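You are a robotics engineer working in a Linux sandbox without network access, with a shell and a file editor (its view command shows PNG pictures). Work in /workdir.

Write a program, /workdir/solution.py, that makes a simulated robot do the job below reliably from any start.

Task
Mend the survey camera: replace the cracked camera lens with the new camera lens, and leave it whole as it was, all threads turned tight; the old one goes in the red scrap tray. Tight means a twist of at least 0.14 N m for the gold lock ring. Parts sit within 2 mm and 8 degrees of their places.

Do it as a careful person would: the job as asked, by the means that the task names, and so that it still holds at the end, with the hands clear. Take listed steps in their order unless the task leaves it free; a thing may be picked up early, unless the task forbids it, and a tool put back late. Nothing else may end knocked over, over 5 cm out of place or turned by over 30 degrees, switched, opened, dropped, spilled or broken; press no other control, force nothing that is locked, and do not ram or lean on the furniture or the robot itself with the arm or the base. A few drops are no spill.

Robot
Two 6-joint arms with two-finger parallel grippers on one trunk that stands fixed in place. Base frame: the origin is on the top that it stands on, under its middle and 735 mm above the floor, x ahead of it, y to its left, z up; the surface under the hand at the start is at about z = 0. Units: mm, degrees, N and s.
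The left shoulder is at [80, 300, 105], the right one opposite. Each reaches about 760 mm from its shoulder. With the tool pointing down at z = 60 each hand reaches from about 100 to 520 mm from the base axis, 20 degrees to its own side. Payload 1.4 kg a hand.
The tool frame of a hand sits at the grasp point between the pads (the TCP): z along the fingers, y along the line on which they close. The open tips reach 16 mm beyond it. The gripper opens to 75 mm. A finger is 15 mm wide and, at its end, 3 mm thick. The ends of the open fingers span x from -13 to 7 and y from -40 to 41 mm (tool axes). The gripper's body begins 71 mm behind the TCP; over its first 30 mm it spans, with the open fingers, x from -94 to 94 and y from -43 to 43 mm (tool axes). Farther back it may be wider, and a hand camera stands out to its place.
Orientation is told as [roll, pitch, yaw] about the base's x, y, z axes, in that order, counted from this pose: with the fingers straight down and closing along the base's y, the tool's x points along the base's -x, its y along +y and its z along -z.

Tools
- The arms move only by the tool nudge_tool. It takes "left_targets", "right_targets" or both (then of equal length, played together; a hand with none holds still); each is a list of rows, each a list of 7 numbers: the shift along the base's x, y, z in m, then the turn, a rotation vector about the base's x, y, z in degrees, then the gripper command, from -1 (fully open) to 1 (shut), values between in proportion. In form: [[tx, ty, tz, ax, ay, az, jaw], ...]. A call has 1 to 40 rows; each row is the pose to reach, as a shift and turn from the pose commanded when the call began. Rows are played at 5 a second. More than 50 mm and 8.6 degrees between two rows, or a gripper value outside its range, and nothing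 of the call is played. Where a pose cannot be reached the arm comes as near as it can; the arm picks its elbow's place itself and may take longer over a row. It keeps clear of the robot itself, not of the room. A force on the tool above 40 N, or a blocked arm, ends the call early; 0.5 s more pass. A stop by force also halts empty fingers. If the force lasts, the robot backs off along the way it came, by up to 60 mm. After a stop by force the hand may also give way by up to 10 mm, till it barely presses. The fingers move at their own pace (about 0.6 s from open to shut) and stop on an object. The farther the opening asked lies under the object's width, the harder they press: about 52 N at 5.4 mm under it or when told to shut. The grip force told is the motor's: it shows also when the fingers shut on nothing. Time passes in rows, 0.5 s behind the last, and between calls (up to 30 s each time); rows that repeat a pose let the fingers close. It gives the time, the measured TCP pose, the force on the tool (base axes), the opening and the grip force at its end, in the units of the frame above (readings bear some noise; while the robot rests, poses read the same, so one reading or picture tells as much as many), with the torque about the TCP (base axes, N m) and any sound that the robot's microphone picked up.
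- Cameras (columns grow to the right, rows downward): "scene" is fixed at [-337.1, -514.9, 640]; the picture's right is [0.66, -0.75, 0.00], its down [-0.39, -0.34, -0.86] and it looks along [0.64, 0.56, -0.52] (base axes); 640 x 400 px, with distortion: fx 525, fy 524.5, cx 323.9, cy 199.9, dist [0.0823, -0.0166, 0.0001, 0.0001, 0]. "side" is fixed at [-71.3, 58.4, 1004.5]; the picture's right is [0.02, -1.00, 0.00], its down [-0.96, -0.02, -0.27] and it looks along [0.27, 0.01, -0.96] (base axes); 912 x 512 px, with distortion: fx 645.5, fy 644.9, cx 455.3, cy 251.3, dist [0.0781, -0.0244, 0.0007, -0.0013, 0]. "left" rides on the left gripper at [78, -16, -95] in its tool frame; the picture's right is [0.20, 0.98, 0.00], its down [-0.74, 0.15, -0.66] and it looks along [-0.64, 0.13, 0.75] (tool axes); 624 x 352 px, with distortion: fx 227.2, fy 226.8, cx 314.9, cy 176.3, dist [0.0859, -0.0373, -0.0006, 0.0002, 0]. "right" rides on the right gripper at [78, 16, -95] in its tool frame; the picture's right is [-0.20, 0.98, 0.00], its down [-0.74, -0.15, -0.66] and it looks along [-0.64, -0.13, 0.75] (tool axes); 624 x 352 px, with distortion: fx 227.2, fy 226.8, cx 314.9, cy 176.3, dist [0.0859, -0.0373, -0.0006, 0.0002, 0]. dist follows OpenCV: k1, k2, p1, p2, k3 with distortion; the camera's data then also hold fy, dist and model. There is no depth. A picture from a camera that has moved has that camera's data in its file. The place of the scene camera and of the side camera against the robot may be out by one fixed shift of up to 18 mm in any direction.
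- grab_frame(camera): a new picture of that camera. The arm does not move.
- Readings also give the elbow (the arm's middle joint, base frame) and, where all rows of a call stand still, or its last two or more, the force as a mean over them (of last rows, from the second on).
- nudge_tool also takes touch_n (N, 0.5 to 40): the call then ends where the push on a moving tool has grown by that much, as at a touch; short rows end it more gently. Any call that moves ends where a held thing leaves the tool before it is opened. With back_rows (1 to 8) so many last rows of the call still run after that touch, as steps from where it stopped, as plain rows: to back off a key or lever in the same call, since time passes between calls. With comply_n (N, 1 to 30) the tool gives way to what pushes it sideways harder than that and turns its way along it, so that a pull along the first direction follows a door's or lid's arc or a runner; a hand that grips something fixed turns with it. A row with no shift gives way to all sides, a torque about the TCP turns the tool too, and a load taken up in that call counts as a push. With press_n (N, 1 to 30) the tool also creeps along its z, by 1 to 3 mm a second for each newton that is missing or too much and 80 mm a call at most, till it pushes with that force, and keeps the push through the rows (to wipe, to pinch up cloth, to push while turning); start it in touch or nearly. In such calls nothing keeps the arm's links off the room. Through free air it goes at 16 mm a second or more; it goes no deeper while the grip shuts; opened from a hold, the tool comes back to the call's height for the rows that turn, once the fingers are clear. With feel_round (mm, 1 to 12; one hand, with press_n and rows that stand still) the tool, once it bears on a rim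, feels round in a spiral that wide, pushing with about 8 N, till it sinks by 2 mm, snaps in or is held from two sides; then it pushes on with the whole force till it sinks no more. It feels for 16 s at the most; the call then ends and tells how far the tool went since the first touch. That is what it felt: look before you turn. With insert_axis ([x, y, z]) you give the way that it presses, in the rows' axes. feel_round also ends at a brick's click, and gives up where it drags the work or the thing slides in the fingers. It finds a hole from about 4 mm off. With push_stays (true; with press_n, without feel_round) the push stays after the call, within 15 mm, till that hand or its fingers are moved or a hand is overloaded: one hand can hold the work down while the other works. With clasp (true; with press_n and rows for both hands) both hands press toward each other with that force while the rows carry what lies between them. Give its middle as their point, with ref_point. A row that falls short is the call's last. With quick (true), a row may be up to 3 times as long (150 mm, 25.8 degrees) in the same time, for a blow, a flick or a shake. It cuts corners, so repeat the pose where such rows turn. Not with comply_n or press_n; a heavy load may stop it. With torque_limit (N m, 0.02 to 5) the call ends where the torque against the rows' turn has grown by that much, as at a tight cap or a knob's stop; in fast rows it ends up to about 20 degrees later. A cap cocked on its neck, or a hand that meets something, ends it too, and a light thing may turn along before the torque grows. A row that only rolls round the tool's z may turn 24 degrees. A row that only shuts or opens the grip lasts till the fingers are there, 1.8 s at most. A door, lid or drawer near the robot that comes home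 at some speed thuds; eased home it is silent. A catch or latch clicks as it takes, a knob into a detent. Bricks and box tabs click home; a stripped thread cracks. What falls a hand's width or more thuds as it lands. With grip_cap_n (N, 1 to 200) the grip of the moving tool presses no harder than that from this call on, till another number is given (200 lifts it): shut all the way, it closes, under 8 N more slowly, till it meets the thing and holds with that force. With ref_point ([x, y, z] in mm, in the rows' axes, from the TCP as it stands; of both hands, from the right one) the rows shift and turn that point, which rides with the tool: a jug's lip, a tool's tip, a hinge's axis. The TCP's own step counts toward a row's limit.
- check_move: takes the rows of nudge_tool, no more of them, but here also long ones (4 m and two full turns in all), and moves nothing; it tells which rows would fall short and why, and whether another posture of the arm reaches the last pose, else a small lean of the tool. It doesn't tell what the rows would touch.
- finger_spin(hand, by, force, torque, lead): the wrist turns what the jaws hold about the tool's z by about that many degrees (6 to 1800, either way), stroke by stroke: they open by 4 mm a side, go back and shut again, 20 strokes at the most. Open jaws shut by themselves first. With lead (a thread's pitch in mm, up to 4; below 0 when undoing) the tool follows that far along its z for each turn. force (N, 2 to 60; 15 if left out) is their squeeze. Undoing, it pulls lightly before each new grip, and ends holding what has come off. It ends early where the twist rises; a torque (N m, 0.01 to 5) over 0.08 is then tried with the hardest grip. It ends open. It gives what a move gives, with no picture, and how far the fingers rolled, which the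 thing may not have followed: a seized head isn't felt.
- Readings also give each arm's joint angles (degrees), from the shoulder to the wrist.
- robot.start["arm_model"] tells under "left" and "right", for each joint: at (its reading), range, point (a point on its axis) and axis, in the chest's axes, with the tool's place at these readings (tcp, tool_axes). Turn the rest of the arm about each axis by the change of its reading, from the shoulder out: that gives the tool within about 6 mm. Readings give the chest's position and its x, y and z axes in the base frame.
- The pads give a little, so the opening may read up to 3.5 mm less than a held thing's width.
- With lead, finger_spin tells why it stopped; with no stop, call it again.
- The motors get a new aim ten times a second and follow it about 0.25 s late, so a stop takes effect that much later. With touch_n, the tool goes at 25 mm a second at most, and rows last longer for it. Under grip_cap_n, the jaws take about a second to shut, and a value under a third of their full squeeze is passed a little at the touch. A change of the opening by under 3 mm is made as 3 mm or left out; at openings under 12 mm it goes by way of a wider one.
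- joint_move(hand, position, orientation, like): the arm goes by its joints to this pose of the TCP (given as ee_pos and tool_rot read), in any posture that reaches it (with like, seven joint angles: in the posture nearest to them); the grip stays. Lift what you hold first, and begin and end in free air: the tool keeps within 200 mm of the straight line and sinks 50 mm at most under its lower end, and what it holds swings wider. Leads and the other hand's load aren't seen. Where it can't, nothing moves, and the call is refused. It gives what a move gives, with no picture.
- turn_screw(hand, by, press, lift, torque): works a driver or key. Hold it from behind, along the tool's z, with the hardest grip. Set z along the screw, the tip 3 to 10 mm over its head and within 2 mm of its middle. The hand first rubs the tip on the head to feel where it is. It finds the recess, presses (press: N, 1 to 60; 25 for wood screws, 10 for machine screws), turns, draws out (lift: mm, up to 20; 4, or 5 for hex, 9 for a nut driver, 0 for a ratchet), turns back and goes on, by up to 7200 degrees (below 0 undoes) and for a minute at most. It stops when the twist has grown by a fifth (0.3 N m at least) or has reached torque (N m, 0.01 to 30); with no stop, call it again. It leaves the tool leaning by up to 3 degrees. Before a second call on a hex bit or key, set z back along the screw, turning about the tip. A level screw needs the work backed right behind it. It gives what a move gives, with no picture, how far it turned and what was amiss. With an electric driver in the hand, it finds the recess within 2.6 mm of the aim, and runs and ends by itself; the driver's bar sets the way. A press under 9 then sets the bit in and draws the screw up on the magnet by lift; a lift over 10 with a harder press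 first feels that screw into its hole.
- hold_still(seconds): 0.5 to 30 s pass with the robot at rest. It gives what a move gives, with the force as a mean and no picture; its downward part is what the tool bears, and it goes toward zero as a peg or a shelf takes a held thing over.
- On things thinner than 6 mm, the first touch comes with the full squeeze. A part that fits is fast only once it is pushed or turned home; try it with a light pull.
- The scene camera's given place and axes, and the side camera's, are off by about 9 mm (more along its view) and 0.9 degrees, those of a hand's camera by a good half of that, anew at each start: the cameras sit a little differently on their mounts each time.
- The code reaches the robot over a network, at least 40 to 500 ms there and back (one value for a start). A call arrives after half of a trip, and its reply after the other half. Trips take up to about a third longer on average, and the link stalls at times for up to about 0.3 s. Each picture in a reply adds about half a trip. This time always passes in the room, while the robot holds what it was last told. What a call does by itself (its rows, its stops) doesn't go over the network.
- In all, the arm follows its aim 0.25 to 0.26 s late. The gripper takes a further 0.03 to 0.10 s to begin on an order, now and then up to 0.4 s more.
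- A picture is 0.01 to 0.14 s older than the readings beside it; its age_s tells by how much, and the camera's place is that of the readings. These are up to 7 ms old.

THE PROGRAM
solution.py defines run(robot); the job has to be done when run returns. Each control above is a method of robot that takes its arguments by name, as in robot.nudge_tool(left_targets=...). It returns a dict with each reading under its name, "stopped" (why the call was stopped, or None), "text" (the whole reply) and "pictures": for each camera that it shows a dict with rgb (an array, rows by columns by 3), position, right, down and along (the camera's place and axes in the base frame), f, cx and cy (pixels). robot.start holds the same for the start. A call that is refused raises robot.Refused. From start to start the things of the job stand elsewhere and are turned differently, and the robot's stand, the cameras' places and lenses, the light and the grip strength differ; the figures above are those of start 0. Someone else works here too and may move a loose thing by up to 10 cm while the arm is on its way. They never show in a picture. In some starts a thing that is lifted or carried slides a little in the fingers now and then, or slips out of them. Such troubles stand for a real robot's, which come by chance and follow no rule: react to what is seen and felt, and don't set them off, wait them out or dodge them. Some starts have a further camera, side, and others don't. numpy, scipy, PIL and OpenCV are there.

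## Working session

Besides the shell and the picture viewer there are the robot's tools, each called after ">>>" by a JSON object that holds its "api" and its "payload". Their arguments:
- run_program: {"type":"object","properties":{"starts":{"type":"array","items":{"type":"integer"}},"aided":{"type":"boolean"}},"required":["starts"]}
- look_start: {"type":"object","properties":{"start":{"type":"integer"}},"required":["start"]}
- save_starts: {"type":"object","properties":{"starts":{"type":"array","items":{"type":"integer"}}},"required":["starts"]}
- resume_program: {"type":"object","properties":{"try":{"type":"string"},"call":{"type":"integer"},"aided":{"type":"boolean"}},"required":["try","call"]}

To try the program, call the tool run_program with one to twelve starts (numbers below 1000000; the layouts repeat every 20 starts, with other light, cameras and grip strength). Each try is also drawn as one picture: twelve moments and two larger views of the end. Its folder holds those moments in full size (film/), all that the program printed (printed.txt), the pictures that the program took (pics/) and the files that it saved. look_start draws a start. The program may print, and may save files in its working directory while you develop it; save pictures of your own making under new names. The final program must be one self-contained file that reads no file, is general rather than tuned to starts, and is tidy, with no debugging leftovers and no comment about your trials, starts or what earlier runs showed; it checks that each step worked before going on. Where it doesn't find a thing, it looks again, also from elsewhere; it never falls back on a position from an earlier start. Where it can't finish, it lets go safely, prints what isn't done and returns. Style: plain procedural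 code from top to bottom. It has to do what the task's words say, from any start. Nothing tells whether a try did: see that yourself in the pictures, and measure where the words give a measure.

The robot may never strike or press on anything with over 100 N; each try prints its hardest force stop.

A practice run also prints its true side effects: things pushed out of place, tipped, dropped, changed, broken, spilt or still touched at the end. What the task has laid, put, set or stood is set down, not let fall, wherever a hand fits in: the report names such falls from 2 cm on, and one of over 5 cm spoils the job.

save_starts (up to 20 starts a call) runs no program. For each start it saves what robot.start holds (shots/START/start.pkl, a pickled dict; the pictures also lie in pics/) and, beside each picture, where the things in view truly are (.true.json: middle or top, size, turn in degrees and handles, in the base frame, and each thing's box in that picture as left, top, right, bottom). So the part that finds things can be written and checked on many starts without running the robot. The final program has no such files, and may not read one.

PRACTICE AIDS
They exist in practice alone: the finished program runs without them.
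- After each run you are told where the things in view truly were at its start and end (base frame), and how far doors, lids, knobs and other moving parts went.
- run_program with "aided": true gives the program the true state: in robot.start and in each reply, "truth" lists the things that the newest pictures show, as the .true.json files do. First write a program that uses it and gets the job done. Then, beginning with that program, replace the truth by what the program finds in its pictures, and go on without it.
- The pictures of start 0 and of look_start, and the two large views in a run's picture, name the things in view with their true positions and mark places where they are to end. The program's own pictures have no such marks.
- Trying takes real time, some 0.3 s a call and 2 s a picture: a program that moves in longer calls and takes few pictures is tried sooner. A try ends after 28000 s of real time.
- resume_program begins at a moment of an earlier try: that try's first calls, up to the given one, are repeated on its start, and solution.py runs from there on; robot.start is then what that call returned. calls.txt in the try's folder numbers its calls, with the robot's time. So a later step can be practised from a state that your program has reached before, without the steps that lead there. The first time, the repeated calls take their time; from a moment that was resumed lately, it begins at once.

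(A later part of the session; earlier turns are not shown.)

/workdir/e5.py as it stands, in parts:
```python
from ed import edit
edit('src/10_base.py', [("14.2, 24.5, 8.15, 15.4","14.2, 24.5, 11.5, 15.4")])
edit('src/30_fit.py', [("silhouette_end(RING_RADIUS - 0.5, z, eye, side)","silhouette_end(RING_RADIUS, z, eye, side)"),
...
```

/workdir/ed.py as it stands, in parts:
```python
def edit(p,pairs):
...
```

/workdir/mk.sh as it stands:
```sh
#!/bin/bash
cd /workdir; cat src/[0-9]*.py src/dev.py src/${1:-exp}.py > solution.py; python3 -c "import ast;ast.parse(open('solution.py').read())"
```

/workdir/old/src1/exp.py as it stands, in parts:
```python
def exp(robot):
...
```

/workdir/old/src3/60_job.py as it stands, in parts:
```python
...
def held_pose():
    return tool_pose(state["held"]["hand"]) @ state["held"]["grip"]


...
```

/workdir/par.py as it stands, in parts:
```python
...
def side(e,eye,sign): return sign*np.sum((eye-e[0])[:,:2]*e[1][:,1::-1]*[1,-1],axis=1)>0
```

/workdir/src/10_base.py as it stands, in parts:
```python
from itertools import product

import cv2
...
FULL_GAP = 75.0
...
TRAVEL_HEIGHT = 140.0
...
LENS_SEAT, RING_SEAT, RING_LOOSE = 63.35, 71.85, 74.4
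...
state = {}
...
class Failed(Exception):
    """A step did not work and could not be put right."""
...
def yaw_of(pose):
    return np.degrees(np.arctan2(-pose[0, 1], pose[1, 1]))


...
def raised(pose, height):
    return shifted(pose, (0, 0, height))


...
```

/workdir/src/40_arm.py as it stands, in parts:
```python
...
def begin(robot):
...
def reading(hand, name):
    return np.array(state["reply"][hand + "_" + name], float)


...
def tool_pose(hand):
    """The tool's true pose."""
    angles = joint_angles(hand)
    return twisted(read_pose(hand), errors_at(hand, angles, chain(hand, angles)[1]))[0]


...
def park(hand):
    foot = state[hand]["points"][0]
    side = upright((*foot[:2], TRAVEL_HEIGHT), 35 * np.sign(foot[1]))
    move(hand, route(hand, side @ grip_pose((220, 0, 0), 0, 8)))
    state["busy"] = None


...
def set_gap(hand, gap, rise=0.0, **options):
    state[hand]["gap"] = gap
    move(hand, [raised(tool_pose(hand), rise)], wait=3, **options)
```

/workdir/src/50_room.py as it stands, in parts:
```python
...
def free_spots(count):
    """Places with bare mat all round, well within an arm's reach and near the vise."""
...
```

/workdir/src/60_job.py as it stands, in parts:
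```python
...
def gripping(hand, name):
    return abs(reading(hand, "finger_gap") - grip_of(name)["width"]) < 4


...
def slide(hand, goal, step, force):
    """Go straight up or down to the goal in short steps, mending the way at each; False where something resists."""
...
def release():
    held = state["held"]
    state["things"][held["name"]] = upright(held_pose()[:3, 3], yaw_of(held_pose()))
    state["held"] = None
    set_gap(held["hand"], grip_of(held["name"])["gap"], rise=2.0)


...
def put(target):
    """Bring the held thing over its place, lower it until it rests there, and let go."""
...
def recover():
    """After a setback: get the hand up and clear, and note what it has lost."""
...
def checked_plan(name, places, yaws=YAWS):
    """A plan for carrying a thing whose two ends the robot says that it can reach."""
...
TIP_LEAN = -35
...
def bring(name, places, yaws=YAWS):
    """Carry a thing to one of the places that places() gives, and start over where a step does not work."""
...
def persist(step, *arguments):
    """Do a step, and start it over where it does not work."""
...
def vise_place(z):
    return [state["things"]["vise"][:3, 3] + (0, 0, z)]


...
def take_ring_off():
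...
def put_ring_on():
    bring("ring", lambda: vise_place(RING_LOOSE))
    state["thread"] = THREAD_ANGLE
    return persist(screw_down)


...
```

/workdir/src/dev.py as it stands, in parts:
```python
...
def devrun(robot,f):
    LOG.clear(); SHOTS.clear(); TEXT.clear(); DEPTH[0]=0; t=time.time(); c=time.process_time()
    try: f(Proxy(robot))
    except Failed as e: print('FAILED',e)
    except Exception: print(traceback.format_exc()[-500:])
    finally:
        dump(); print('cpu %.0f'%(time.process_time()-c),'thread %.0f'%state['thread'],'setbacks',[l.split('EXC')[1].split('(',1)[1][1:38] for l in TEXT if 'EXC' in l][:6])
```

```bash
cd /workdir; sed -n 1,300p src/60_job.py
```

```text
# ---------------------------------------------------------------- carrying things

# Per sort of thing: the fingertips' height over its foot, where its axis crosses the tool's z, its width, the opening
# round it, the squeeze, and how far it has to rise straight to be clear of the mount.
GRIPS = {"ring": {"tips": 2.5, "depth": 10.5, "width": 2 * RING_RADIUS, "gap": 68.0, "squeeze": 35.0, "lift": 34.0},
         "lens": {"tips": 22.5, "depth": 7.5, "width": 2 * LENS_RADIUS, "gap": 50.0, "squeeze": 45.0, "lift": 22.0}}


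def grip_of(name):
    """How a thing is gripped; a fallen one by its waist, and over the edge that it may lean on."""
    kind = kind_of(name)
    if not fallen(name):
        return GRIPS[kind[0]]
    width = 2 * (RING_RADIUS if name == "ring" else FLANGE_RADIUS)
    tips = max(waist(*kind)[2] - 10, PLATE_TOP + 1 if leaning(*kind) else 2.5)
    return {**GRIPS[kind[0]], "tips": tips, "width": width, "gap": width + 19}


def hold_pose(name, place, yaw, lean):
    """The tool's pose when it holds a thing that stands at this place."""
    grip = grip_of(name)
    height = grip["tips"] + 16 - grip["depth"] + 6 * abs(np.sin(np.radians(lean)))
    return grip_pose(place + np.array([0, 0, height]), yaw, lean, grip["depth"])


def pose_costs(name, place, poses, heights, lift):
    """Per hand and tool pose: how awkward it is to hold a thing at a place and to lift it from there."""
    own = (norm(MAP[:, :2] - place[:2], axis=1) < 38).reshape(MAP_SHAPE)
    heights = np.where(own, place[2] - 12 if on_vise(frame(place)) else known_heights(name), heights).astype(np.float32)
    costs = crowding(poses, heights, grip_of(name)["gap"])
    return np.array([costs + np.maximum(reach_costs(hand, poses), reach_costs(hand, raised(poses, lift))) for hand in HANDS])


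def grip_costs(name, place, heights, lift):
    """The same per hand, lean and yaw."""
    places = np.array([upright(place, yaw) for yaw in YAWS])
    poses = np.vstack([places @ hold_pose(name, np.zeros(3), 0, lean) for lean in LEANS])
    return pose_costs(name, place, poses, heights, lift).reshape(len(HANDS), len(LEANS), -1) + 0.3 * LEANS[:, None]


def leg_costs(start, end):
    """Per turn of the thing, hand, lean and yaw at the start: the cost of carrying it from one place to another."""
    return np.array([start + np.roll(end, -turn, axis=2) for turn in range(len(YAWS))])


def askew(name, pose, yaws):
    """How far a thing that has to be gripped square is turned against these yaws of the hand."""
    return wrap(2 * (yaw_of(pose) - yaws)) / 2 * pointing(*kind_of(name))


def plan_carry(name, places, yaws):
    """The easiest way to one of the places at one of the yaws, if need be by way of a spot on the mat.

    Gives the grip (hand, lean and yaw), the thing's next pose, and whether that is at one of the places.
    """
    held, heights, lift = state["held"], height_map(), grip_of(name)["lift"]
    pose = held["from"] if held else state["things"][name]
    square = np.where(np.abs(askew(name, pose, YAWS)) <= 5, 0, np.inf)
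    start = grip_costs(name, pose[:3, 3], heights, lift) + square
    if held:
        hand, lean, yaw = held["choice"]
        start[:] = np.inf
        start[HANDS.index(hand), LEANS == lean, YAWS == yaw] = 0
    misses = np.array([min(wrap(yaw_of(pose) + turn - np.array(yaws)), key=abs) for turn in YAWS])
    wanted = np.where(np.abs(misses) <= 5, 0, np.inf)
    ends = [grip_costs(name, place, heights, lift) for place in places]
    options = [leg_costs(start, end) + wanted[:, None, None, None] for end in ends]
    spots = free_spots(12) if np.min(options) > 110 else []
    for spot in spots:
        middle = grip_costs(name, spot, heights, lift)
        onward = np.min([leg_costs(middle, end).min(axis=(1, 2)) for end in ends], axis=0)
        later = np.array([np.min(onward + np.roll(wanted, -turn)[:, None] + np.roll(square, turn)) for turn in range(len(YAWS))])
        options.append(leg_costs(start, middle) + 30 + later[:, None, None, None])
    if not np.isfinite(np.min(options)):
        raise Failed(f"no hand can bring the {name} to its place")
    goal, turn, hand, lean, yaw = np.unravel_index(np.argmin(options), np.shape(options))
    last = goal < len(places)
    target = upright([*places, *spots][goal], yaw_of(pose) + YAWS[turn] - last * misses[turn])
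    return (HANDS[hand], LEANS[lean], YAWS[yaw]), target, last


def gripping(hand, name):
    return abs(reading(hand, "finger_gap") - grip_of(name)["width"]) < 4


def close_on(hand, name):
    set_gap(hand, 0.0, grip_cap_n=grip_of(name)["squeeze"])
    if not gripping(hand, name):
        set_gap(hand, 0.0)
    if not gripping(hand, name):
        raise Setback(f"the fingers missed the {name}")


def slide(hand, goal, step, force):
    """Go straight up or down to the goal in short steps, mending the way at each; False where something resists."""
    pushes, way = [reading(hand, "ft_force")[2]], np.sign(goal[2, 3] - tool_pose(hand)[2, 3])
    for _ in range(30):
        left = way * (goal[2, 3] - tool_pose(hand)[2, 3])
        if left < 1.0:
            return True
        move(hand, [raised(goal, -way * max(left - step, 0))])
        if way * (np.median(pushes) - reading(hand, "ft_force")[2]) > force:
            return False
        pushes.append(reading(hand, "ft_force")[2])
    return False


def take(name, choice):
    """Go down over a thing, looking on the way, grip it and lift it clear."""
    hand, lean, yaw = choice
    grip, things = grip_of(name), state["things"]
    mounted, marks = on_vise(things[name]), []

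    def measured(reach):
        shot = look(hand)
        pose = refit(name, shot, reach, 3 if mounted else 0)
        if kind_of(name) == ("lens", 0):
            marks.append(mark_yaw(shot, pose))
        return hold_pose(name, pose[:3, 3], yaw + askew(name, pose, yaw), lean)

    state[hand]["gap"] = grip["gap"]
    travel(hand, hold_pose(name, things[name][:3, 3], yaw, lean))
    goal = measured(4 if mounted else 12)
    if marks and abs(wrap(marks[0][0] - yaw_of(things[name]))) > 15:
        things[name] = upright(things[name][:3, 3], marks[0][0])
        raise Setback(f"the {name} is turned another way")
    if not mounted:
        move(hand, [raised(goal, 35)])
        goal = measured(5)
    settle(hand, raised(goal, grip["lift"]))
    if not fallen(name):
        move(hand, [goal], step=10)
    elif not slide(hand, goal, 4, 12):
        state["refused"].append((hand, goal))
        raise Setback(f"the fingers do not get down round the {name}")
    settle(hand, measured(3))
    pose = things[name]
    if marks:
        bearings, clearness = np.transpose(marks[-2:])
        pose = upright(pose[:3, 3], np.angle(np.sum(clearness ** 2 * np.exp(1j * np.radians(bearings))), deg=True))
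    elif lean == TIP_LEAN:
        pose = upright(pose[:3, 3], yaw_of(tool_pose(hand)))
    in_hand = inv(tool_pose(hand)) @ pose
    in_hand[1, 3] = 0
    close_on(hand, name)
    del things[name]
    state["held"] = {"name": name, "hand": hand, "choice": choice, "from": pose, "grip": in_hand, "tries": 0}
    look(hand)
    if not slide(hand, raised(tool_pose(hand), grip["lift"]), 6 if mounted else 12, 16):
        slide(hand, pose @ inv(in_hand), 3, 6)
        release()
        raise (Stuck if mounted and name == "ring" else Setback)(f"the {name} does not come free")
    check_grip(look(hand))


def check_grip(shot):
    """See that the thing is still in the fingers, and measure it anew if it has slid there."""
    held = state["held"]
    if not gripping(held["hand"], held["name"]):
        raise Setback(f"the {held['name']} slipped from the fingers")
    tool, outline = shot["pose"] @ inv(state[held["hand"]]["mount"]), looks_of(*kind_of(held["name"]))[3]
    spin = upright((0, 0, 0), wrap(2 * (yaw_of(tool) - yaw_of(tool @ held["grip"]))) / 2)
    guess, pivot = tool @ held["grip"] @ spin, apply(inv(held["grip"] @ spin), (0, 0, 8))
    guesses = [guess, best_shift(shot, guess, outline, lattice(span(7, 1), [0], np.arange(-6, 19)) @ tool[:3, :3].T)]
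    fits = [fit(shot, pose, outline, (2, 0.5, 2, 0, 1.5, 0), pivot=pivot, reaches=(3, 2, 1.5)) for pose in guesses]
    pose, share = max(fits, key=lambda found: found[1])
    if share > 0.45:
        held["grip"] = inv(tool) @ pose @ inv(spin)
    return pose @ inv(spin), share


def release():
    held = state["held"]
    state["things"][held["name"]] = upright(held_pose()[:3, 3], yaw_of(held_pose()))
    state["held"] = None
    set_gap(held["hand"], grip_of(held["name"])["gap"], rise=2.0)


def draw_back(hand, height):
    move(hand, [raised(tool_pose(hand), height)], step=10)


def aim(target, shot):
    """Check the place where the held thing is to go; gives its pose, mended by what the picture shows."""
    things = state["things"]
    if on_vise(target):
        if state["held"]["name"] == "ring":
            return target
        pose, share = fit(shot, things["vise"], collar_outline, (2, 2, 0, 0, 0, 0), carried_solids(), reaches=(3, 1.5))
        if share > 0.5:
            things["vise"] = pose
        return upright((*things["vise"][:2, 3], target[2, 3]), yaw_of(target))
    points = apply(target, lattice(span(24, 4), span(24, 4), [0]) * (1 if in_tray(target) else 1.5))
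    shown = sample(covered(shot, carried_solids(), 6), project(shot, points), 1) == 0
    if in_tray(target):
        before, red = things["tray"], sample(channel(shot, "red"), project(shot, points)) > 15
        if np.sum(shown & ~red) > 0.15 * shown.sum() + 2:
            forget("tray")
            raise Setback("the tray is not where it was")
        if held_pose()[2, 3] > 70 and note_best("tray", sightings("tray", shot)) and beside(things["tray"], before) > 6:
            raise Setback("the tray stands elsewhere")
    elif np.sum(shown & ~bare(shot, points)) > 0.15 * shown.sum() + 2:
        state["mat"] &= (norm(MAP - target[:3, 3], axis=1) > 30).reshape(MAP_SHAPE)
        raise Setback("the spot is not free")
    return target


def lower(target, mouth):
    """Lower the held thing until it rests; gives how far above the target that is. It enters something at mouth."""
    hand = state["held"]["hand"]
    goal = target @ inv(state["held"]["grip"])
    if slide(hand, raised(goal, max(mouth - 4, 3)), 2.5, 9) and slide(hand, raised(goal, 3), 5, 9):
        slide(hand, raised(goal, -6), 2.5, 5)
    return held_pose()[2, 3] - target[2, 3]


def twist_home(target):
    """Turn the lens to and fro while it rests on its key, until the key drops into the slot."""
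    for turn in (4, -4, 8, -8, 13, -13):
        pose = target @ frame(turn=(0, 0, turn))
        hand = state["held"]["hand"]
        move(hand, [raised(pose, held_pose()[2, 3] - target[2, 3] + 1) @ inv(state["held"]["grip"])], turn_step=3)
        if lower(pose, 0) < 1.3:
            return True
    return False


def put(target):
    """Bring the held thing over its place, lower it until it rests there, and let go."""
    held = state["held"]
    name, hand, lift = held["name"], held["hand"], grip_of(held["name"])["lift"]
    mounted = on_vise(target)
    mouth = (COLLAR_TOP - LENS_SEAT if name != "ring" else LENS_SEAT + LENS_TOP - RING_LOOSE) if mounted else 0
    travel(hand, target @ inv(held["grip"]))
    shot = look(hand)
    check_grip(shot)
    target = aim(target, shot)
    if not mounted:
        move(hand, [raised(target, 35) @ inv(held["grip"])])
        shot = look(hand)
        check_grip(shot)
        target = aim(target, shot)
    move(hand, [raised(target, mouth + 8) @ inv(held["grip"])], step=10)
    settle(hand, raised(target, mouth + 7) @ inv(held["grip"]))
    if mounted:
        shot = look(hand)
        check_grip(shot)
        target = aim(target, shot)
    height = lower(target, mouth)
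    if mounted and name != "ring" and 1.3 < height < 6 and twist_home(target):
        height = 0
    if height > (8 if fallen(name) else 1.3 if mounted and name != "ring" else 2.5):
        held["tries"] += 1
        raise Setback(f"the {name} does not go down to its place")
    release()
    state["things"][name] = target
    draw_back(hand, lift)
    if leaning(*kind_of(name)):
        forget(name)
    else:
        refit(name, look(hand), 4, 3 if mounted else 0)


def recover():
    """After a setback: get the hand up and clear, and note what it has lost."""
    held, hand = state["held"], state["busy"]
    if held and not gripping(hand, held["name"]):
        state["lost"][held["name"]], state["held"] = held_pose(), None
    if not state["held"]:
        set_gap(hand, np.clip(max(state[hand]["gap"], reading(hand, "finger_gap") + 19), 50, FULL_GAP))
    if tool_pose(hand)[2, 3] < TRAVEL_HEIGHT - 20:
        slide(hand, raised(tool_pose(hand), 20), 7, 20)


def checked_plan(name, places, yaws=YAWS):
    """A plan for carrying a thing whose two ends the robot says that it can reach."""
    held = state["held"]
    pose = held["from"] if held else state["things"][name]
    for _ in range(30):
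        (hand, lean, yaw), target, last = plan = plan_carry(name, places, yaws)
        ends = [hold_pose(name, end[:3, 3], yaw + yaw_of(end) - yaw_of(pose), lean) for end in (target, pose)]
        if all(confirmed(hand, end) for end in ends[:1 if held else 2]):
            return plan
    raise Failed(f"no hand can bring the {name} to its place")


# ---------------------------------------------------------------- standing up what has fallen over
# The hand grips the thing leaning far one way and sets it down leaning far the other way.

TIP_LEAN = -35
# Per kind of fallen thing: its tilt after it is tipped once, and the angle by which the hand swings for that.
TIPS = {("lens", 180): (103, 77), ("lens", 103): (0, 83), ("lens", 75): (0, 66),
        ("ring", 180): (90, 83), ("ring", 90): (0, 72)}


def tipped(name, pose, share=1.0):
    """A fallen thing's pose when it is tipped by a share of its angle and just touches the floor."""
    over = pose @ frame(turn=(0, -share * TIPS[kind_of(name)][1], 0))
```

```bash
cd /workdir; sed -n 300,560p src/60_job.py; cat src/dev.py src/exp.py src/drop.py
```

```text
    over = pose @ frame(turn=(0, -share * TIPS[kind_of(name)][1], 0))
    before, after = np.vstack(solids_of(name, pose)), np.vstack(solids_of(name, over))
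    return shifted(over, (*(before.mean(axis=0) - after.mean(axis=0))[:2], pose[2, 3] - after[:, 2].min()))


def tipping_poses(name, place):
    """Per yaw, the tool's poses at the start and at the end of tipping."""
    grip = hold_pose(name, np.zeros(3), 0, TIP_LEAN)
    places = np.array([upright(place, yaw) for yaw in YAWS])
    return places @ grip, places @ tipped(name, np.eye(4)) @ grip


def tipping_costs(name, place, heights):
    """Per hand and yaw: how awkward tipping is at a place."""
    return sum(pose_costs(name, place, poses, heights, 30) for poses in tipping_poses(name, place))


def tipping_grip(name):
    """The grip with which a fallen thing can be tipped where it lies, or None."""
    if kind_of(name) not in TIPS or name == "old lens":
        return None
    pose = state["things"][name]
    ahead = (np.abs(wrap(YAWS - yaw_of(pose))) <= 5) | (not pointing(*kind_of(name)))
    for _ in range(4):
        costs = np.where(ahead, tipping_costs(name, pose[:3, 3], height_map()), np.inf)
        hand, yaw = np.unravel_index(costs.argmin(), costs.shape)
        if costs.min() < 30 and all(confirmed(HANDS[hand], poses[yaw]) for poses in tipping_poses(name, pose[:3, 3])):
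            return HANDS[hand], TIP_LEAN, YAWS[yaw]
    return None


def tipping_spot(name):
    """The free spot with most room for tipping, and the yaws at which a thing may lie there; looks round for one."""
    for attempt in range(8):
        heights, spots = height_map(), free_spots(16)
        costs = np.array([tipping_costs(name, spot, heights).min(axis=0) for spot in spots])
        easy = costs < 22
        ranks = np.argsort(np.minimum(costs.min(axis=1), 1000) - 10 * easy.sum(axis=1))
        if easy[ranks[0]].sum() > 2 - attempt // 3:
            return [spots[ranks[0]]], YAWS[easy[ranks[0]]]
        view(spots[ranks[attempt % len(spots)]])
    raise Failed(f"there is no room to stand the {name} up")


def put_tipped():
    """Swing the held thing over, set it down and let it settle."""
    held = state["held"]
    name, hand, start = held["name"], held["hand"], held["from"]
    for share in (0.25, 0.5, 0.75, 1.0):
        move(hand, [raised(tipped(name, start, share), 25) @ inv(held["grip"])], turn_step=5)
        if share < 1:
            check_grip(look(hand))
    target = tipped(name, start)
    settle(hand, raised(target, 12) @ inv(held["grip"]))
    if lower(target, 0) > 6:
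        held["tries"] += 1
        raise Setback(f"the {name} does not go down to the mat")
    release()
    state["things"][name], state["tilts"][name] = start, TIPS[kind_of(name)][0]
    draw_back(hand, 45)
    if not fallen(name):
        forget(name)


# ---------------------------------------------------------------- bringing things to their places

def next_leg(name, places, yaws):
    """The plan for a thing's next move: to where it can be stood up, to where it can be gripped anew, or to its place."""
    if leaning(*kind_of(name)) or state["held"] and state["held"]["tries"] >= 3:
        return *checked_plan(name, free_spots(6))[:2], False
    if fallen(name) and name != "old lens":
        return *checked_plan(name, *tipping_spot(name))[:2], False
    return checked_plan(name, places(), yaws)


def bring(name, places, yaws=YAWS):
    """Carry a thing to one of the places that places() gives, and start over where a step does not work."""
    for _ in range(36):
        try:
            if not state["held"]:
                find(name)
                if name == "old lens" and in_tray(state["things"][name]):
                    return
                take(name, tipping_grip(name) or next_leg(name, places, yaws)[0])
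            elif state["held"]["choice"][1] == TIP_LEAN:
                put_tipped()
            else:
                _, target, last = next_leg(name, places, yaws)
                put(target)
                if last:
                    return
        except Setback:
            recover()
    raise Failed(f"the {name} could not be brought to its place")


def persist(step, *arguments):
    """Do a step, and start it over where it does not work."""
    for _ in range(4):
        try:
            return step(*arguments)
        except Setback as setback:
            reason = str(setback)
            recover()
    raise Failed(reason)


def tray_places():
    find("tray")
    return list(apply(state["things"]["tray"], lattice((0, -22, 22), (0, -9, 9), [TRAY_FLOOR])))


def vise_place(z):
    return [state["things"]["vise"][:3, 3] + (0, 0, z)]


# ---------------------------------------------------------------- turning the ring

def plan_strokes():
    """The hand, its lean and the two yaws between which it turns the ring most easily."""
    place = state["things"]["ring"][:3, 3]
    for _ in range(6):
        costs = grip_costs("ring", place, height_map(), 8)
        options = np.array([np.max([np.roll(costs, -k, axis=2) for k in range(steps + 1)], axis=0) + 240 / steps
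                            for steps in range(3, 13)])
        steps, hand, lean, first = np.unravel_index(options.argmin(), options.shape)
        ends = YAWS[first], YAWS[first] + 10 * (steps + 3)
        if np.isfinite(options.min()) and all(confirmed(HANDS[hand], hold_pose("ring", place, yaw, LEANS[lean])) for yaw in ends):
            return HANDS[hand], LEANS[lean], ends
    raise Failed("no hand can turn the ring")


def swing(hand, angle, rise=0.0, **options):
    """Turn the hand about the ring's axis; gives how far it turned, and whether it got to the end."""
    start, axis = tool_pose(hand), state["things"]["ring"][:3, 3]
    count = int(abs(angle) / 5.5) + 1
    poses = [raised(turned(start, (0, 0, angle * k / count), axis), rise * min(3 * k / count, 1)) for k in range(1, count + 1)]
    whole = move(hand, poses, **options)
    return abs(wrap(yaw_of(tool_pose(hand)) - yaw_of(start))), whole


def twist_on(hand):
    """The torque against a clockwise turn."""
    return -reading(hand, "ft_torque") @ read_pose(hand)[:3, 2]


def go_round_ring(hand, lean, yaw):
    """Come down with open fingers round the ring."""
    things = state["things"]
    state[hand]["gap"] = GRIPS["ring"]["gap"]
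    travel(hand, hold_pose("ring", things["ring"][:3, 3], yaw, lean))
    goal = hold_pose("ring", refit("ring", look(hand), 4, 3)[:3, 3], yaw, lean)
    move(hand, [raised(goal, 18), goal], step=10)
    look(hand)


def grip_ring(hand, lean, yaw, measure):
    swing(hand, wrap(yaw - yaw_of(tool_pose(hand))))
    if measure:
        refit("ring", look(hand), 3, 2)
    settle(hand, hold_pose("ring", state["things"]["ring"][:3, 3], yaw, lean))
    close_on(hand, "ring")


def note_turn(angle):
    """Count how far the ring is undone; it rises by a millimetre a turn until it is loose."""
    state["thread"] += angle
    state["things"]["ring"][2, 3] = np.clip(state["things"]["ring"][2, 3] + angle / 360, RING_SEAT, RING_LOOSE)


def unscrew(angle):
    """Turn the ring back until it is undone by this angle."""
    hand, lean, (first, last) = plan_strokes()
    go_round_ring(hand, lean, (first + last) / 2)
    for stroke in range(int(np.ceil((angle - state["thread"]) / (last - first)))):
        grip_ring(hand, lean, first, stroke % 3 == 0)
        note_turn(swing(hand, last - first, (last - first) / 360)[0])
        set_gap(hand, GRIPS["ring"]["gap"])
        if stroke == 0:
            look(hand)
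    swing(hand, (first - last) / 2)
    draw_back(hand, 18)


def screw_down():
    """Turn the ring until it is tight; False if it never gets tight, or does so before it is down."""
    hand, lean, (last, first) = plan_strokes()
    go_round_ring(hand, lean, (first + last) / 2)
    running, high = [0.08], 0
    for stroke in range(int((state["thread"] + THREAD_ANGLE) / (first - last)) + 1):
        grip_ring(hand, lean, first, stroke % 3 == 0)
        angle, whole = swing(hand, last - first, -2.5, torque_limit=0.17)
        if whole:
            running.append(twist_on(hand))
        high = 0
        while not whole and high < 2 and wrap(yaw_of(tool_pose(hand)) - last) > -3 and angle < first - last + 60:
            angle += max(swing(hand, -1.5)[0], 0.5)
            high = high + 1 if twist_on(hand) > np.median(running) + TIGHT else 0
        note_turn(-angle)
        set_gap(hand, GRIPS["ring"]["gap"], rise=2.0)
        if high == 2:
            break
        if stroke == 0:
            look(hand)
    swing(hand, wrap((first + last) / 2 - yaw_of(tool_pose(hand))))
    height = refit("ring", look(hand), 3, 3)[2, 3]
    draw_back(hand, 18)
    return high == 2 and state["thread"] < 300 and height < RING_LOOSE - 0.8


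# ---------------------------------------------------------------- the job

def take_ring_off():
    for spare in (110, 470, 830):
        persist(unscrew, THREAD_ANGLE + spare)
        try:
            return bring("ring", lambda: free_spots(6))
        except Stuck:
            draw_back(state["busy"], 20)
    raise Failed("the ring does not come off")


def put_ring_on():
    bring("ring", lambda: vise_place(RING_LOOSE))
    state["thread"] = THREAD_ANGLE
    return persist(screw_down)


def scrap_old_lens():
    bring("old lens", tray_places)


def fit_new_lens():
    bring("new lens", lambda: vise_place(LENS_SEAT), [yaw_of(state["things"]["vise"]) + 180])


def job(robot):
    begin(robot)
    persist(survey)
    persist(measure_vise)
    take_ring_off()
    scrap_old_lens()
    fit_new_lens()
    if not put_ring_on():
        state["thread"] = min(state["thread"], 0)
        take_ring_off()
        fit_new_lens()
        if not put_ring_on():
            raise Failed("the ring does not get tight")
    park(state["busy"])

# ---- dev
import pickle, time, traceback, functools
np.set_printoptions(suppress=True,precision=2,linewidth=220)
LOG=[]; SHOTS=[]; TEXT=[]; DEPTH=[0]
class Proxy:
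    def __init__(s,r): s.r=r; s.start=r.start; s.Refused=r.Refused; s.n=0; s.truth=r.start.get('truth')
    def __getattr__(s,name):
        def f(**k):
            r=getattr(s.r,name)(**k); s.n+=1
            if r.get('truth'): s.truth=r['truth']
            LOG.append(dict(n=s.n,name=name,args=k,reply={a:b for a,b in r.items() if a not in('pictures',)}))
            if name!='grab_frame':
                odd=[l for l in r['text'].split('\n') if not l.startswith(('left_','right_','chest','clock','stops so far','every row','left joints allow','right joints allow','truth'))]
                if odd: say('!!',name,' | '.join(odd)[:300])
            return r
        return f
def fmt(a):
    if isinstance(a,np.ndarray) and a.shape==(4,4):
        if a[2,2]<0: a=a@DOWN
        return '<%s y%.1f t%.1f>'%(a[:3,3].round(1),yaw_of(a),tilt_of(a))
    if isinstance(a,dict) and 'rgb' in a: return 'shot'
    if isinstance(a,np.ndarray) and a.size>9: return 'array%d'%a.size
    if isinstance(a,(tuple,list)): return '('+', '.join(fmt(x) for x in a[:5])+')'
    if isinstance(a,(float,np.floating)): return '%.2f'%a
    if callable(a): return getattr(a,'__name__','f')
    return str(a)
def say(*a): TEXT.append('%4d '%state['robot'].n+'  '*DEPTH[0]+' '.join(fmt(x) for x in a))
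def truth(name):
    for o in state['robot'].truth or []:
        if o['name'].startswith(name): return o
def tstr():
    return ' '.join('%s%s y%s t%s'%(n,[int(v) for v in o['centre']],int(o['yaw']),o['tilt']) for n in('gold','crack','new') for o in [truth(n)] if o)
def traced(name,enter):
    f=globals()[name]
    @functools.wraps(f)
    def g(*a,**k):
        if enter: say(name,*a); DEPTH[0]+=1
        try: r=f(*a,**k)
        except Exception as e:
            if not getattr(e,'told',0): say('EXC',name,repr(e)); e.told=1
            raise
        finally:
            if enter: DEPTH[0]-=1
        if not enter: say(name,*a,'->',r)
        elif r is not None: say(' ->',r)
        return r
    globals()[name]=g
for n in 'survey find measure_vise unscrew bring take put put_tipped screw_down recover twist_home view park lower'.split(): traced(n,True)
for n in 'refit mark_yaw plan_carry plan_strokes tipping_grip tipping_spot note_best swing slide aim twist_on'.split(): traced(n,False)
_look=look
def look(hand):
    before=tool_pose(hand); s=_look(hand); h=state['held']
    say('look',len(SHOTS),hand,'sure' if s['sure'] else 'UNSURE',tool_pose(hand),'jump',apart(before,tool_pose(hand)),'F',reading(hand,'ft_force'),'gap',reading(hand,'finger_gap'),tstr())
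    SHOTS.append(dict(n=state['robot'].n,hand=hand,jpg=cv2.imencode('.png',s['rgb'].astype(np.uint8))[1],**{k:s[k] for k in('pose','focal','centre','dist','sure')},hidden=np.packbits(s['hidden']),mount=state[hand]['mount'],gap=reading(hand,'finger_gap'),read=read_pose(hand),tool=tool_pose(hand),q=state['reply'][hand+'_joint angles'],truth=state['robot'].truth,things={k:v.copy() for k,v in state['things'].items()},tilts=dict(state['tilts']),held=dict(h) if h else None))
    return s
_fit=fit
def fit(shot,guess,outline,*a,**k):
    r=_fit(shot,guess,outline,*a,**k); state['share']=r[1]; return r
_refit=refit
def refit(*a,**k):
    try: return _refit(*a,**k)
    finally: TEXT[-1]+=' share %.2f'%state['share']
_cg=check_grip
def check_grip(shot):
    before=held_pose(); r=_cg(shot)
    if r is not None: d=inv(tool_pose(state['held']['hand'])); say('grip change',np.r_[apply(d@r[0],(0,0,10))-apply(d@before,(0,0,10)),twists(d@r[0],d@before)[0,3:]].round(1),r[1])
    return r
_move=move
def move(hand,poses,*a,**k):
    try: return _move(hand,poses,*a,**k)
    finally:
        LOG[-1]['miss']=twists(tool_pose(hand),poses[-1])[0]
        if VERBOSE: say('  .move',len(poses),poses[-1],'miss',LOG[-1]['miss'].round(1),'F',reading(hand,'ft_force'),'gap',reading(hand,'finger_gap'))
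VERBOSE=True
def dump():
    pickle.dump(SHOTS,open('shots.pkl','wb')); pickle.dump(LOG,open('calls.pkl','wb')); open('log.txt','w').write('\n'.join(TEXT)+'\n')
    pickle.dump({k:v for k,v in state.items() if k not in('robot','reply','shot')},open('state.pkl','wb'))
def devrun(robot,f):
    LOG.clear(); SHOTS.clear(); TEXT.clear(); DEPTH[0]=0; t=time.time(); c=time.process_time()
    try: f(Proxy(robot))
    except Failed as e: print('FAILED',e)
    except Exception: print(traceback.format_exc()[-500:])
    finally:
        dump(); print('cpu %.0f'%(time.process_time()-c),'thread %.0f'%state['thread'],'setbacks',[l.split('EXC')[1].split('(',1)[1][1:38] for l in TEXT if 'EXC' in l][:6])
def run(robot): devrun(robot,job)
RNG=np.random.default_rng(0); ARMED=[None]
_put=put
def put(target):
    held=state['held']
    if ARMED[0] is None or fallen(held['name']): return _put(target)
    mode=ARMED[0]; ARMED[0]=None; hand=held['hand']
    poses=route(hand,aloft(hand,target@inv(held['grip']))[0])
    k=int(RNG.integers(1,len(poses)+1)) if mode!='mount' else 1
    if mode=='mount': poses=[raised(tool_pose(hand),RNG.uniform(0,10))]
    move(hand,poses[:k])
    t=tool_pose(hand); tilt={'mount':3,'side':35}.get(mode,RNG.uniform(0,25)); a=RNG.uniform(0,6.28)
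    for a in a+np.arange(8)*.8:
        p=turned(t,(tilt*np.cos(a),tilt*np.sin(a),0),t[:3,3])
        if solve(hand,[p])[1][0]>3: move(hand,[p]); break
    at=held_pose(); state[hand]['gap']=FULL_GAP
    move(hand,[shifted(tool_pose(hand),(*RNG.uniform(-15,15,2)*(mode!='mount'),0))],step=5,wait=8)
    look(hand); o=truth({'ring':'gold','old lens':'crack','new lens':'new'}[held['name']])
    say('DROP',at,tstr()); state['dropped']=at
    raise Setback('dropped')
_find=find
def find(name):
    new=name not in state['things']
    try: _find(name)
    finally:
        if new and name in('ring','old lens','new lens'):
            o=truth({'ring':'gold','old lens':'crack','new lens':'new'}[name]); p=state['things'].get(name)
            print(' ',name,'true',o and ([int(v) for v in o['centre']],o['tilt']),'seen',None if p is None else (kind_of(name),o and int(norm(p[:2,3]-o['centre'][:2])),int(p[2,3])))
def fling(name,angle,height):
    k=(sort_of(name),0)
    for _ in range(4):
        find(name); TIPS[k]=(90,83)
        try: choice=tipping_grip(name); spots=None if choice else tipping_spot(name)[0]
        finally: del TIPS[k]
        if not choice: bring(name,lambda:spots); continue
        global refit
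        keep=refit; refit=lambda n,*a:state['things'][n]
        try: take(name,choice); break
        except Setback: recover()
        finally: refit=keep
    hand=choice[0]; t=tool_pose(hand); t=raised(t,height-t[2,3])
    P=[turned(t,-a*upright((0,0,0),choice[2])[:3,1],t[:3,3]) for a in np.arange(0,angle+1,6)]
    ok=solve(hand,P)[1]>2; n=len(P) if ok.all() else ok.argmin()
    move(hand,P[:n]); at=held_pose(); state[hand]['gap']=FULL_GAP
    move(hand,[tool_pose(hand)],wait=8); say('DROP',at,6*(n-1)); print('  flung',6*(n-1))
    recover()
def drops(robot):
    global RNG
    begin(robot); RNG=np.random.default_rng(int(robot.start['left_ee_pos'][2]*1000+robot.start['pictures']['left']['f']*1000))
    persist(survey); persist(measure_vise)
    for what,mode in PLAN:
        print(what,mode)
        if what=='ring' and state['thread']==0: persist(unscrew,THREAD_ANGLE+110)
        if isinstance(mode,tuple): fling(what,*mode)
        else: ARMED[0]=mode
        far=lambda: [s for s in free_spots(8) if norm(s[:2]-state['things'].get(what,state['held'] and state['held']['from'])[:2,3])>100][:3]
        bring(what,far if what!='old lens' else tray_places)
        print('  end',tstr())
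def run(robot): devrun(robot,drops)
PLAN=[('new lens',(66,42)),('ring','any'),('ring','mount'),('new lens','side'),('ring','side'),('old lens','any')]
```

```bash
cd /workdir; cp -r src old/src5; cat ed.py; cat > e14.py <<'EOF'
from ed import edit
edit('src/10_base.py', [("from itertools import product\n", "from contextlib import suppress\nfrom itertools import product\n")])
edit('src/60_job.py', [
('''    if not state["held"]:
        set_gap(hand, np.clip(max(state[hand]["gap"], reading(hand, "finger_gap") + 19), 50, FULL_GAP))
    if tool_pose(hand)[2, 3] < TRAVEL_HEIGHT - 20:
        slide(hand, raised(tool_pose(hand), 20), 7, 20)
''','''    with suppress(Setback):
        if hand and not state["held"]:
            set_gap(hand, np.clip(max(state[hand]["gap"], reading(hand, "finger_gap") + 19), 50, FULL_GAP))
        if hand and tool_pose(hand)[2, 3] < TRAVEL_HEIGHT - 20:
            slide(hand, raised(tool_pose(hand), 20), 7, 20)
'''),
])
s=open('src/60_job.py').read()
i=s.index('def scrap_old_lens():')
s=s[:i]+'''def look_round():
    persist(survey)
    persist(measure_vise)


def scrap_old_lens():
    bring("old lens", tray_places)


def fit_new_lens():
    bring("new lens", lambda: vise_place(LENS_SEAT), [yaw_of(state["things"]["vise"]) + 180])


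def lock_new_lens():
    """Screw the ring down tight; where that does not work, seat the lens anew and try once more."""
    if put_ring_on():
        return
    state["thread"] = min(state["thread"], 0)
    take_ring_off()
    fit_new_lens()
    if not put_ring_on():
        raise Failed("the ring does not get tight")


def set_down():
    """Get rid of the held thing gently: on a free spot, else where it came from, else right below the hand."""
    held = state["held"]
    if held["choice"][1] != TIP_LEAN:
        with suppress(Setback, Failed):
            put(checked_plan(held["name"], free_spots(6))[1])
    if state["held"]:
        with suppress(Setback):
            put(held["from"])
    if state["held"] and gripping(held["hand"], held["name"]):
        with suppress(Setback):
            slide(held["hand"], raised(tool_pose(held["hand"]), -held_pose()[2, 3] - 5), 6, 9)
        release()


def stand_clear():
    """Leave nothing in the hand, and bring it to the side."""
    with suppress(Setback, state["robot"].Refused):
        if state["held"]:
            set_down()
        recover()
        if state["busy"]:
            park(state["busy"])


def run(robot):
    begin(robot)
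    steps = [("finding the parts", look_round),
             ("taking the lock ring off", take_ring_off),
             ("putting the cracked lens in the tray", scrap_old_lens),
             ("fitting the new lens", fit_new_lens),
             ("screwing the lock ring tight", lock_new_lens)]
    try:
        while steps:
            steps[0][1]()
            steps.pop(0)
        print("Done: the new lens is locked in, and the cracked one lies in the tray.")
    except (Failed, Setback, Stuck, robot.Refused) as trouble:
        print(f"Stopped: {trouble}. Not done: {'; '.join(words for words, _ in steps)}.")
    stand_clear()
'''
open('src/60_job.py','w').write(s)
open('src/exp.py','w').write('_run=run\ndef run(robot): devrun(robot,_run)\n')
EOF
python3 e14.py; ./mk.sh
```

```text
def edit(p,pairs):
    s=open(p).read()
    for a,b in pairs:
        if isinstance(a,tuple):
            i=s.index(a[0]); j=s.index(a[1],i) if a[1] else len(s); s=s[:i]+b+s[j:]
        else:
            assert s.count(a)==1,(p,a,s.count(a)); s=s.replace(a,b)
    open(p,'w').write(s)
```

>>> {"api": "run_program", "payload": {"starts": [28,9,0,3,31,36], "aided": true}}

```text
start 28: the program ran to its end; ended at 645 s after 383 calls; force stops 0; side effects: none; picture: runs/029_start28/film.png
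truly, at the start (base frame, mm): new camera lens middle [269.0, 199.0, 20.0], turned 62.0 degrees; gold lock ring middle [380.0, 0.0, 79.0], turned -90.0 degrees; cracked camera lens middle [380.0, 0.0, 83.0], turned -90.0 degrees; optic scrap top [350.0, -235.0, 4.0], turned -94.0 degrees; red scrap tray middle [350.0, -235.0, 15.0], turned -94.0 degrees; leaflet middle [555.0, 46.0, 133.0], turned -97.0 degrees; red motor arm middle [720.0, -320.0, 25.0], turned 170.0 degrees; black cell carrier middle [620.0, -520.0, 49.0], turned -100.0 degrees
truly, at the end (base frame, mm): new camera lens middle [380.0, 0.0, 83.0], turned -91.0 degrees; gold lock ring middle [380.0, 0.0, 79.0], turned 123.0 degrees; cracked camera lens middle [345.0, -258.0, 24.0], turned -118.0 degrees; optic scrap top [350.0, -235.0, 4.0], turned -94.0 degrees; red scrap tray middle [350.0, -235.0, 15.0], turned -94.0 degrees; black cell carrier middle [620.0, -520.0, 49.0], turned -100.0 degrees
Done: the new lens is locked in, and the cracked one lies in the tray.
cpu 17 thread -1 setbacks []

start 9: the program ran to its end; ended at 719 s after 371 calls; force stops 0; side effects: none; picture: runs/029_start9/film.png
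truly, at the start (base frame, mm): new camera lens middle [265.0, 277.0, 20.0], turned 115.0 degrees; gold lock ring middle [230.0, 50.0, 79.0], turned -90.0 degrees; cracked camera lens middle [230.0, 50.0, 83.0], turned -90.0 degrees; optic scrap top [200.0, -185.0, 4.0], turned -94.0 degrees; red motor arm middle [570.0, -270.0, 25.0], turned 170.0 degrees; black cell carrier middle [470.0, -470.0, 49.0], turned -100.0 degrees; leaflet middle [492.0, 176.0, 133.0], turned -72.0 degrees; red scrap tray middle [200.0, -185.0, 15.0], turned -94.0 degrees
truly, at the end (base frame, mm): new camera lens middle [230.0, 50.0, 83.0], turned -91.0 degrees; gold lock ring middle [230.0, 50.0, 79.0], turned 137.0 degrees; cracked camera lens middle [192.0, -164.0, 24.0], turned -109.0 degrees; optic scrap top [200.0, -185.0, 4.0], turned -94.0 degrees; black cell carrier middle [470.0, -470.0, 49.0], turned -100.0 degrees; red scrap tray middle [200.0, -185.0, 15.0], turned -94.0 degrees; leaflet middle [492.0, 176.0, 133.0], turned -72.0 degrees; red motor arm middle [570.0, -270.0, 25.0], turned 170.0 degrees
Done: the new lens is locked in, and the cracked one lies in the tray.
cpu 16 thread 18 setbacks []

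start 0: the program ran to its end; ended at 590 s after 378 calls; force stops 0; side effects: none; picture: runs/029_start0/film.png
truly, at the start (base frame, mm): new camera lens middle [150.0, 25.0, 20.0], turned 8.0 degrees; gold lock ring middle [230.0, 100.0, 79.0], turned -90.0 degrees; cracked camera lens middle [230.0, 100.0, 83.0], turned -90.0 degrees; optic scrap top [200.0, -135.0, 4.0], turned -94.0 degrees; black cell carrier middle [470.0, -420.0, 49.0], turned -100.0 degrees; leaflet middle [512.0, 142.0, 133.0], turned -90.0 degrees; red motor arm middle [570.0, -220.0, 25.0], turned 170.0 degrees; red scrap tray middle [200.0, -135.0, 15.0], turned -94.0 degrees
truly, at the end (base frame, mm): new camera lens middle [230.0, 100.0, 83.0], turned -91.0 degrees; gold lock ring middle [230.0, 100.0, 79.0], turned 133.0 degrees; cracked camera lens middle [194.0, -112.0, 24.0], turned 149.0 degrees; optic scrap top [200.0, -135.0, 4.0], turned -94.0 degrees; black cell carrier middle [470.0, -420.0, 49.0], turned -100.0 degrees; red scrap tray middle [200.0, -135.0, 15.0], turned -94.0 degrees; leaflet middle [512.0, 142.0, 133.0], turned -90.0 degrees; red motor arm middle [570.0, -220.0, 25.0], turned 170.0 degrees
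Done: the new lens is locked in, and the cracked one lies in the tray.
cpu 14 thread 9 setbacks []

start 3: the program ran to its end; ended at 634 s after 389 calls; force stops 0; side effects: none; picture: runs/029_start3/film.png
truly, at the start (base frame, mm): new camera lens middle [111.0, 144.0, 20.0], turned -161.0 degrees; gold lock ring middle [280.0, 100.0, 79.0], turned -90.0 degrees; cracked camera lens middle [280.0, 100.0, 83.0], turned -90.0 degrees; optic scrap top [250.0, -135.0, 4.0], turned -94.0 degrees; black cell carrier middle [520.0, -420.0, 49.0], turned -100.0 degrees; red motor arm middle [620.0, -220.0, 25.0], turned 170.0 degrees; red scrap tray middle [250.0, -135.0, 15.0], turned -94.0 degrees; leaflet middle [580.0, 92.0, 133.0], turned -86.0 degrees
truly, at the end (base frame, mm): new camera lens middle [280.0, 100.0, 83.0], turned -90.0 degrees; gold lock ring middle [280.0, 100.0, 79.0], turned 137.0 degrees; cracked camera lens middle [252.0, -111.0, 24.0], turned -111.0 degrees; optic scrap top [250.0, -135.0, 4.0], turned -94.0 degrees; black cell carrier middle [520.0, -420.0, 49.0], turned -100.0 degrees; red scrap tray middle [250.0, -135.0, 15.0], turned -94.0 degrees; red motor arm middle [620.0, -220.0, 25.0], turned 170.0 degrees
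Done: the new lens is locked in, and the cracked one lies in the tray.
cpu 15 thread 19 setbacks []

start 31: the program ran to its end; ended at 666 s after 369 calls; force stops 0; side effects: none; picture: runs/029_start31/film.png
truly, at the start (base frame, mm): new camera lens middle [268.0, 423.0, 20.0], turned 137.0 degrees; gold lock ring middle [280.0, 100.0, 79.0], turned -90.0 degrees; cracked camera lens middle [280.0, 100.0, 83.0], turned -90.0 degrees; optic scrap top [250.0, -135.0, 4.0], turned -94.0 degrees; black cell carrier middle [520.0, -420.0, 49.0], turned -100.0 degrees; red motor arm middle [620.0, -220.0, 25.0], turned 170.0 degrees; red scrap tray middle [250.0, -135.0, 15.0], turned -94.0 degrees
truly, at the end (base frame, mm): new camera lens middle [280.0, 100.0, 83.0], turned -91.0 degrees; gold lock ring middle [280.0, 100.0, 79.0], turned 116.0 degrees; cracked camera lens middle [251.0, -112.0, 24.0], turned -110.0 degrees; optic scrap top [250.0, -135.0, 4.0], turned -94.0 degrees; black cell carrier middle [520.0, -420.0, 49.0], turned -100.0 degrees; red scrap tray middle [250.0, -135.0, 15.0], turned -94.0 degrees; red motor arm middle [620.0, -220.0, 25.0], turned 170.0 degrees
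Done: the new lens is locked in, and the cracked one lies in the tray.
cpu 15 thread 2 setbacks []

start 36: the program ran to its end; ended at 827 s after 483 calls; force stops 0; side effects: none; picture: runs/029_start36/film.png
truly, at the start (base frame, mm): new camera lens middle [544.0, 215.0, 20.0], turned 117.0 degrees; gold lock ring middle [380.0, 100.0, 79.0], turned -90.0 degrees; cracked camera lens middle [380.0, 100.0, 83.0], turned -90.0 degrees; optic scrap top [350.0, -135.0, 4.0], turned -94.0 degrees; red scrap tray middle [350.0, -135.0, 15.0], turned -94.0 degrees; black cell carrier middle [620.0, -420.0, 49.0], turned -100.0 degrees; leaflet middle [699.0, 168.0, 133.0], turned -94.0 degrees; red motor arm middle [720.0, -220.0, 25.0], turned 170.0 degrees
truly, at the end (base frame, mm): new camera lens middle [380.0, 100.0, 83.0], turned -91.0 degrees; gold lock ring middle [380.0, 100.0, 79.0], turned 41.0 degrees; cracked camera lens middle [344.0, -112.0, 24.0], turned -114.0 degrees; optic scrap top [350.0, -135.0, 4.0], turned -94.0 degrees; red scrap tray middle [350.0, -135.0, 15.0], turned -94.0 degrees; black cell carrier middle [620.0, -420.0, 49.0], turned -100.0 degrees
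Done: the new lens is locked in, and the cracked one lies in the tray.
cpu 35 thread -82 setbacks ['stopped in row 2 (left hand): the hel', 'stopped in row 6 (left hand): the hel']
```

```bash
cd /workdir; ls runs/029_start36; grep -n -E "EXC|!!|take|put|bring|screw|find|twist_on|swing" runs/029_start36/log.txt | cut -c1-170 | grep -v -E "swing|twist_on" | head -60; grep -E "twist_on" runs/029_start36/log.txt | awk '{print $NF}' | tr '\n' ' '
```

```text
calls.pkl
calls.txt
film
film.png
log.txt
pics
printed.txt
shots.pkl
solution.py
state.pkl
17:  13   find vise
19:  13   find tray
21:  13   find new lens
46:  27   find vise
52:  30 unscrew 1210.00
158: 129 bring ring <lambda>
159: 129   find ring
162: 131   take ring (left, 8, 330)
188: 152   put <[180. -60.   0.] y-40.0 t0.0>
216: 170 bring old lens tray_places
217: 170   find old lens
219: 170   find tray
221: 172   take old lens (left, 16, 330)
243: 188   find tray
245: 189   put <[ 341.8 -110.5    4. ] y160.0 t0.0>
275: 207 bring new lens <lambda> (180.63)
276: 207   find new lens
279: 209   take new lens (left, 16, 350)
304: 226   put <[240. 180.   0.] y6.0 t0.0>
327: 239   find new lens
330: 241   take new lens (left, 0, 270)
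352: 254   put <[379.5 102.4  63.4] y-179.4 t0.0>
379: 271 bring ring <lambda>
380: 271   find ring
383: 273   take ring (left, 8, 290)
400: 288     !! nudge_tool stopped in row 2 (left hand): the held thing left the tool; the commanded pose is now the measured one
402: 288     EXC slide Setback('stopped in row 2 (left hand): the held thing left the tool; the commanded pose is now the measured one')
409: 292   find ring
425: 303   take ring (left, 8, 290)
450: 323   put <[379.4 102.3  74.4] y40.0 t0.0>
451: 324     !! nudge_tool heard: thud | stopped in row 6 (left hand): the held thing left the tool; the commanded pose is now the measured one
453: 324     EXC put Setback('stopped in row 6 (left hand): the held thing left the tool; the commanded pose is now the measured one')
456: 325   find ring
472: 336   take ring (left, 8, 290)
495: 354   put <[379.4 102.3  74.4] y40.0 t0.0>
527: 376 screw_down
626: 461   !! nudge_tool stopped in row 19 (left hand): the torque grew by the amount asked; the commanded pose is now the measured one
0.05 0.02 0.07 0.11 0.01 0.10 0.05 0.09 0.08 -0.05 0.08 0.27 0.21 0.22 0.24 0.29 0.24 0.26 0.27 0.36 0.40 
```

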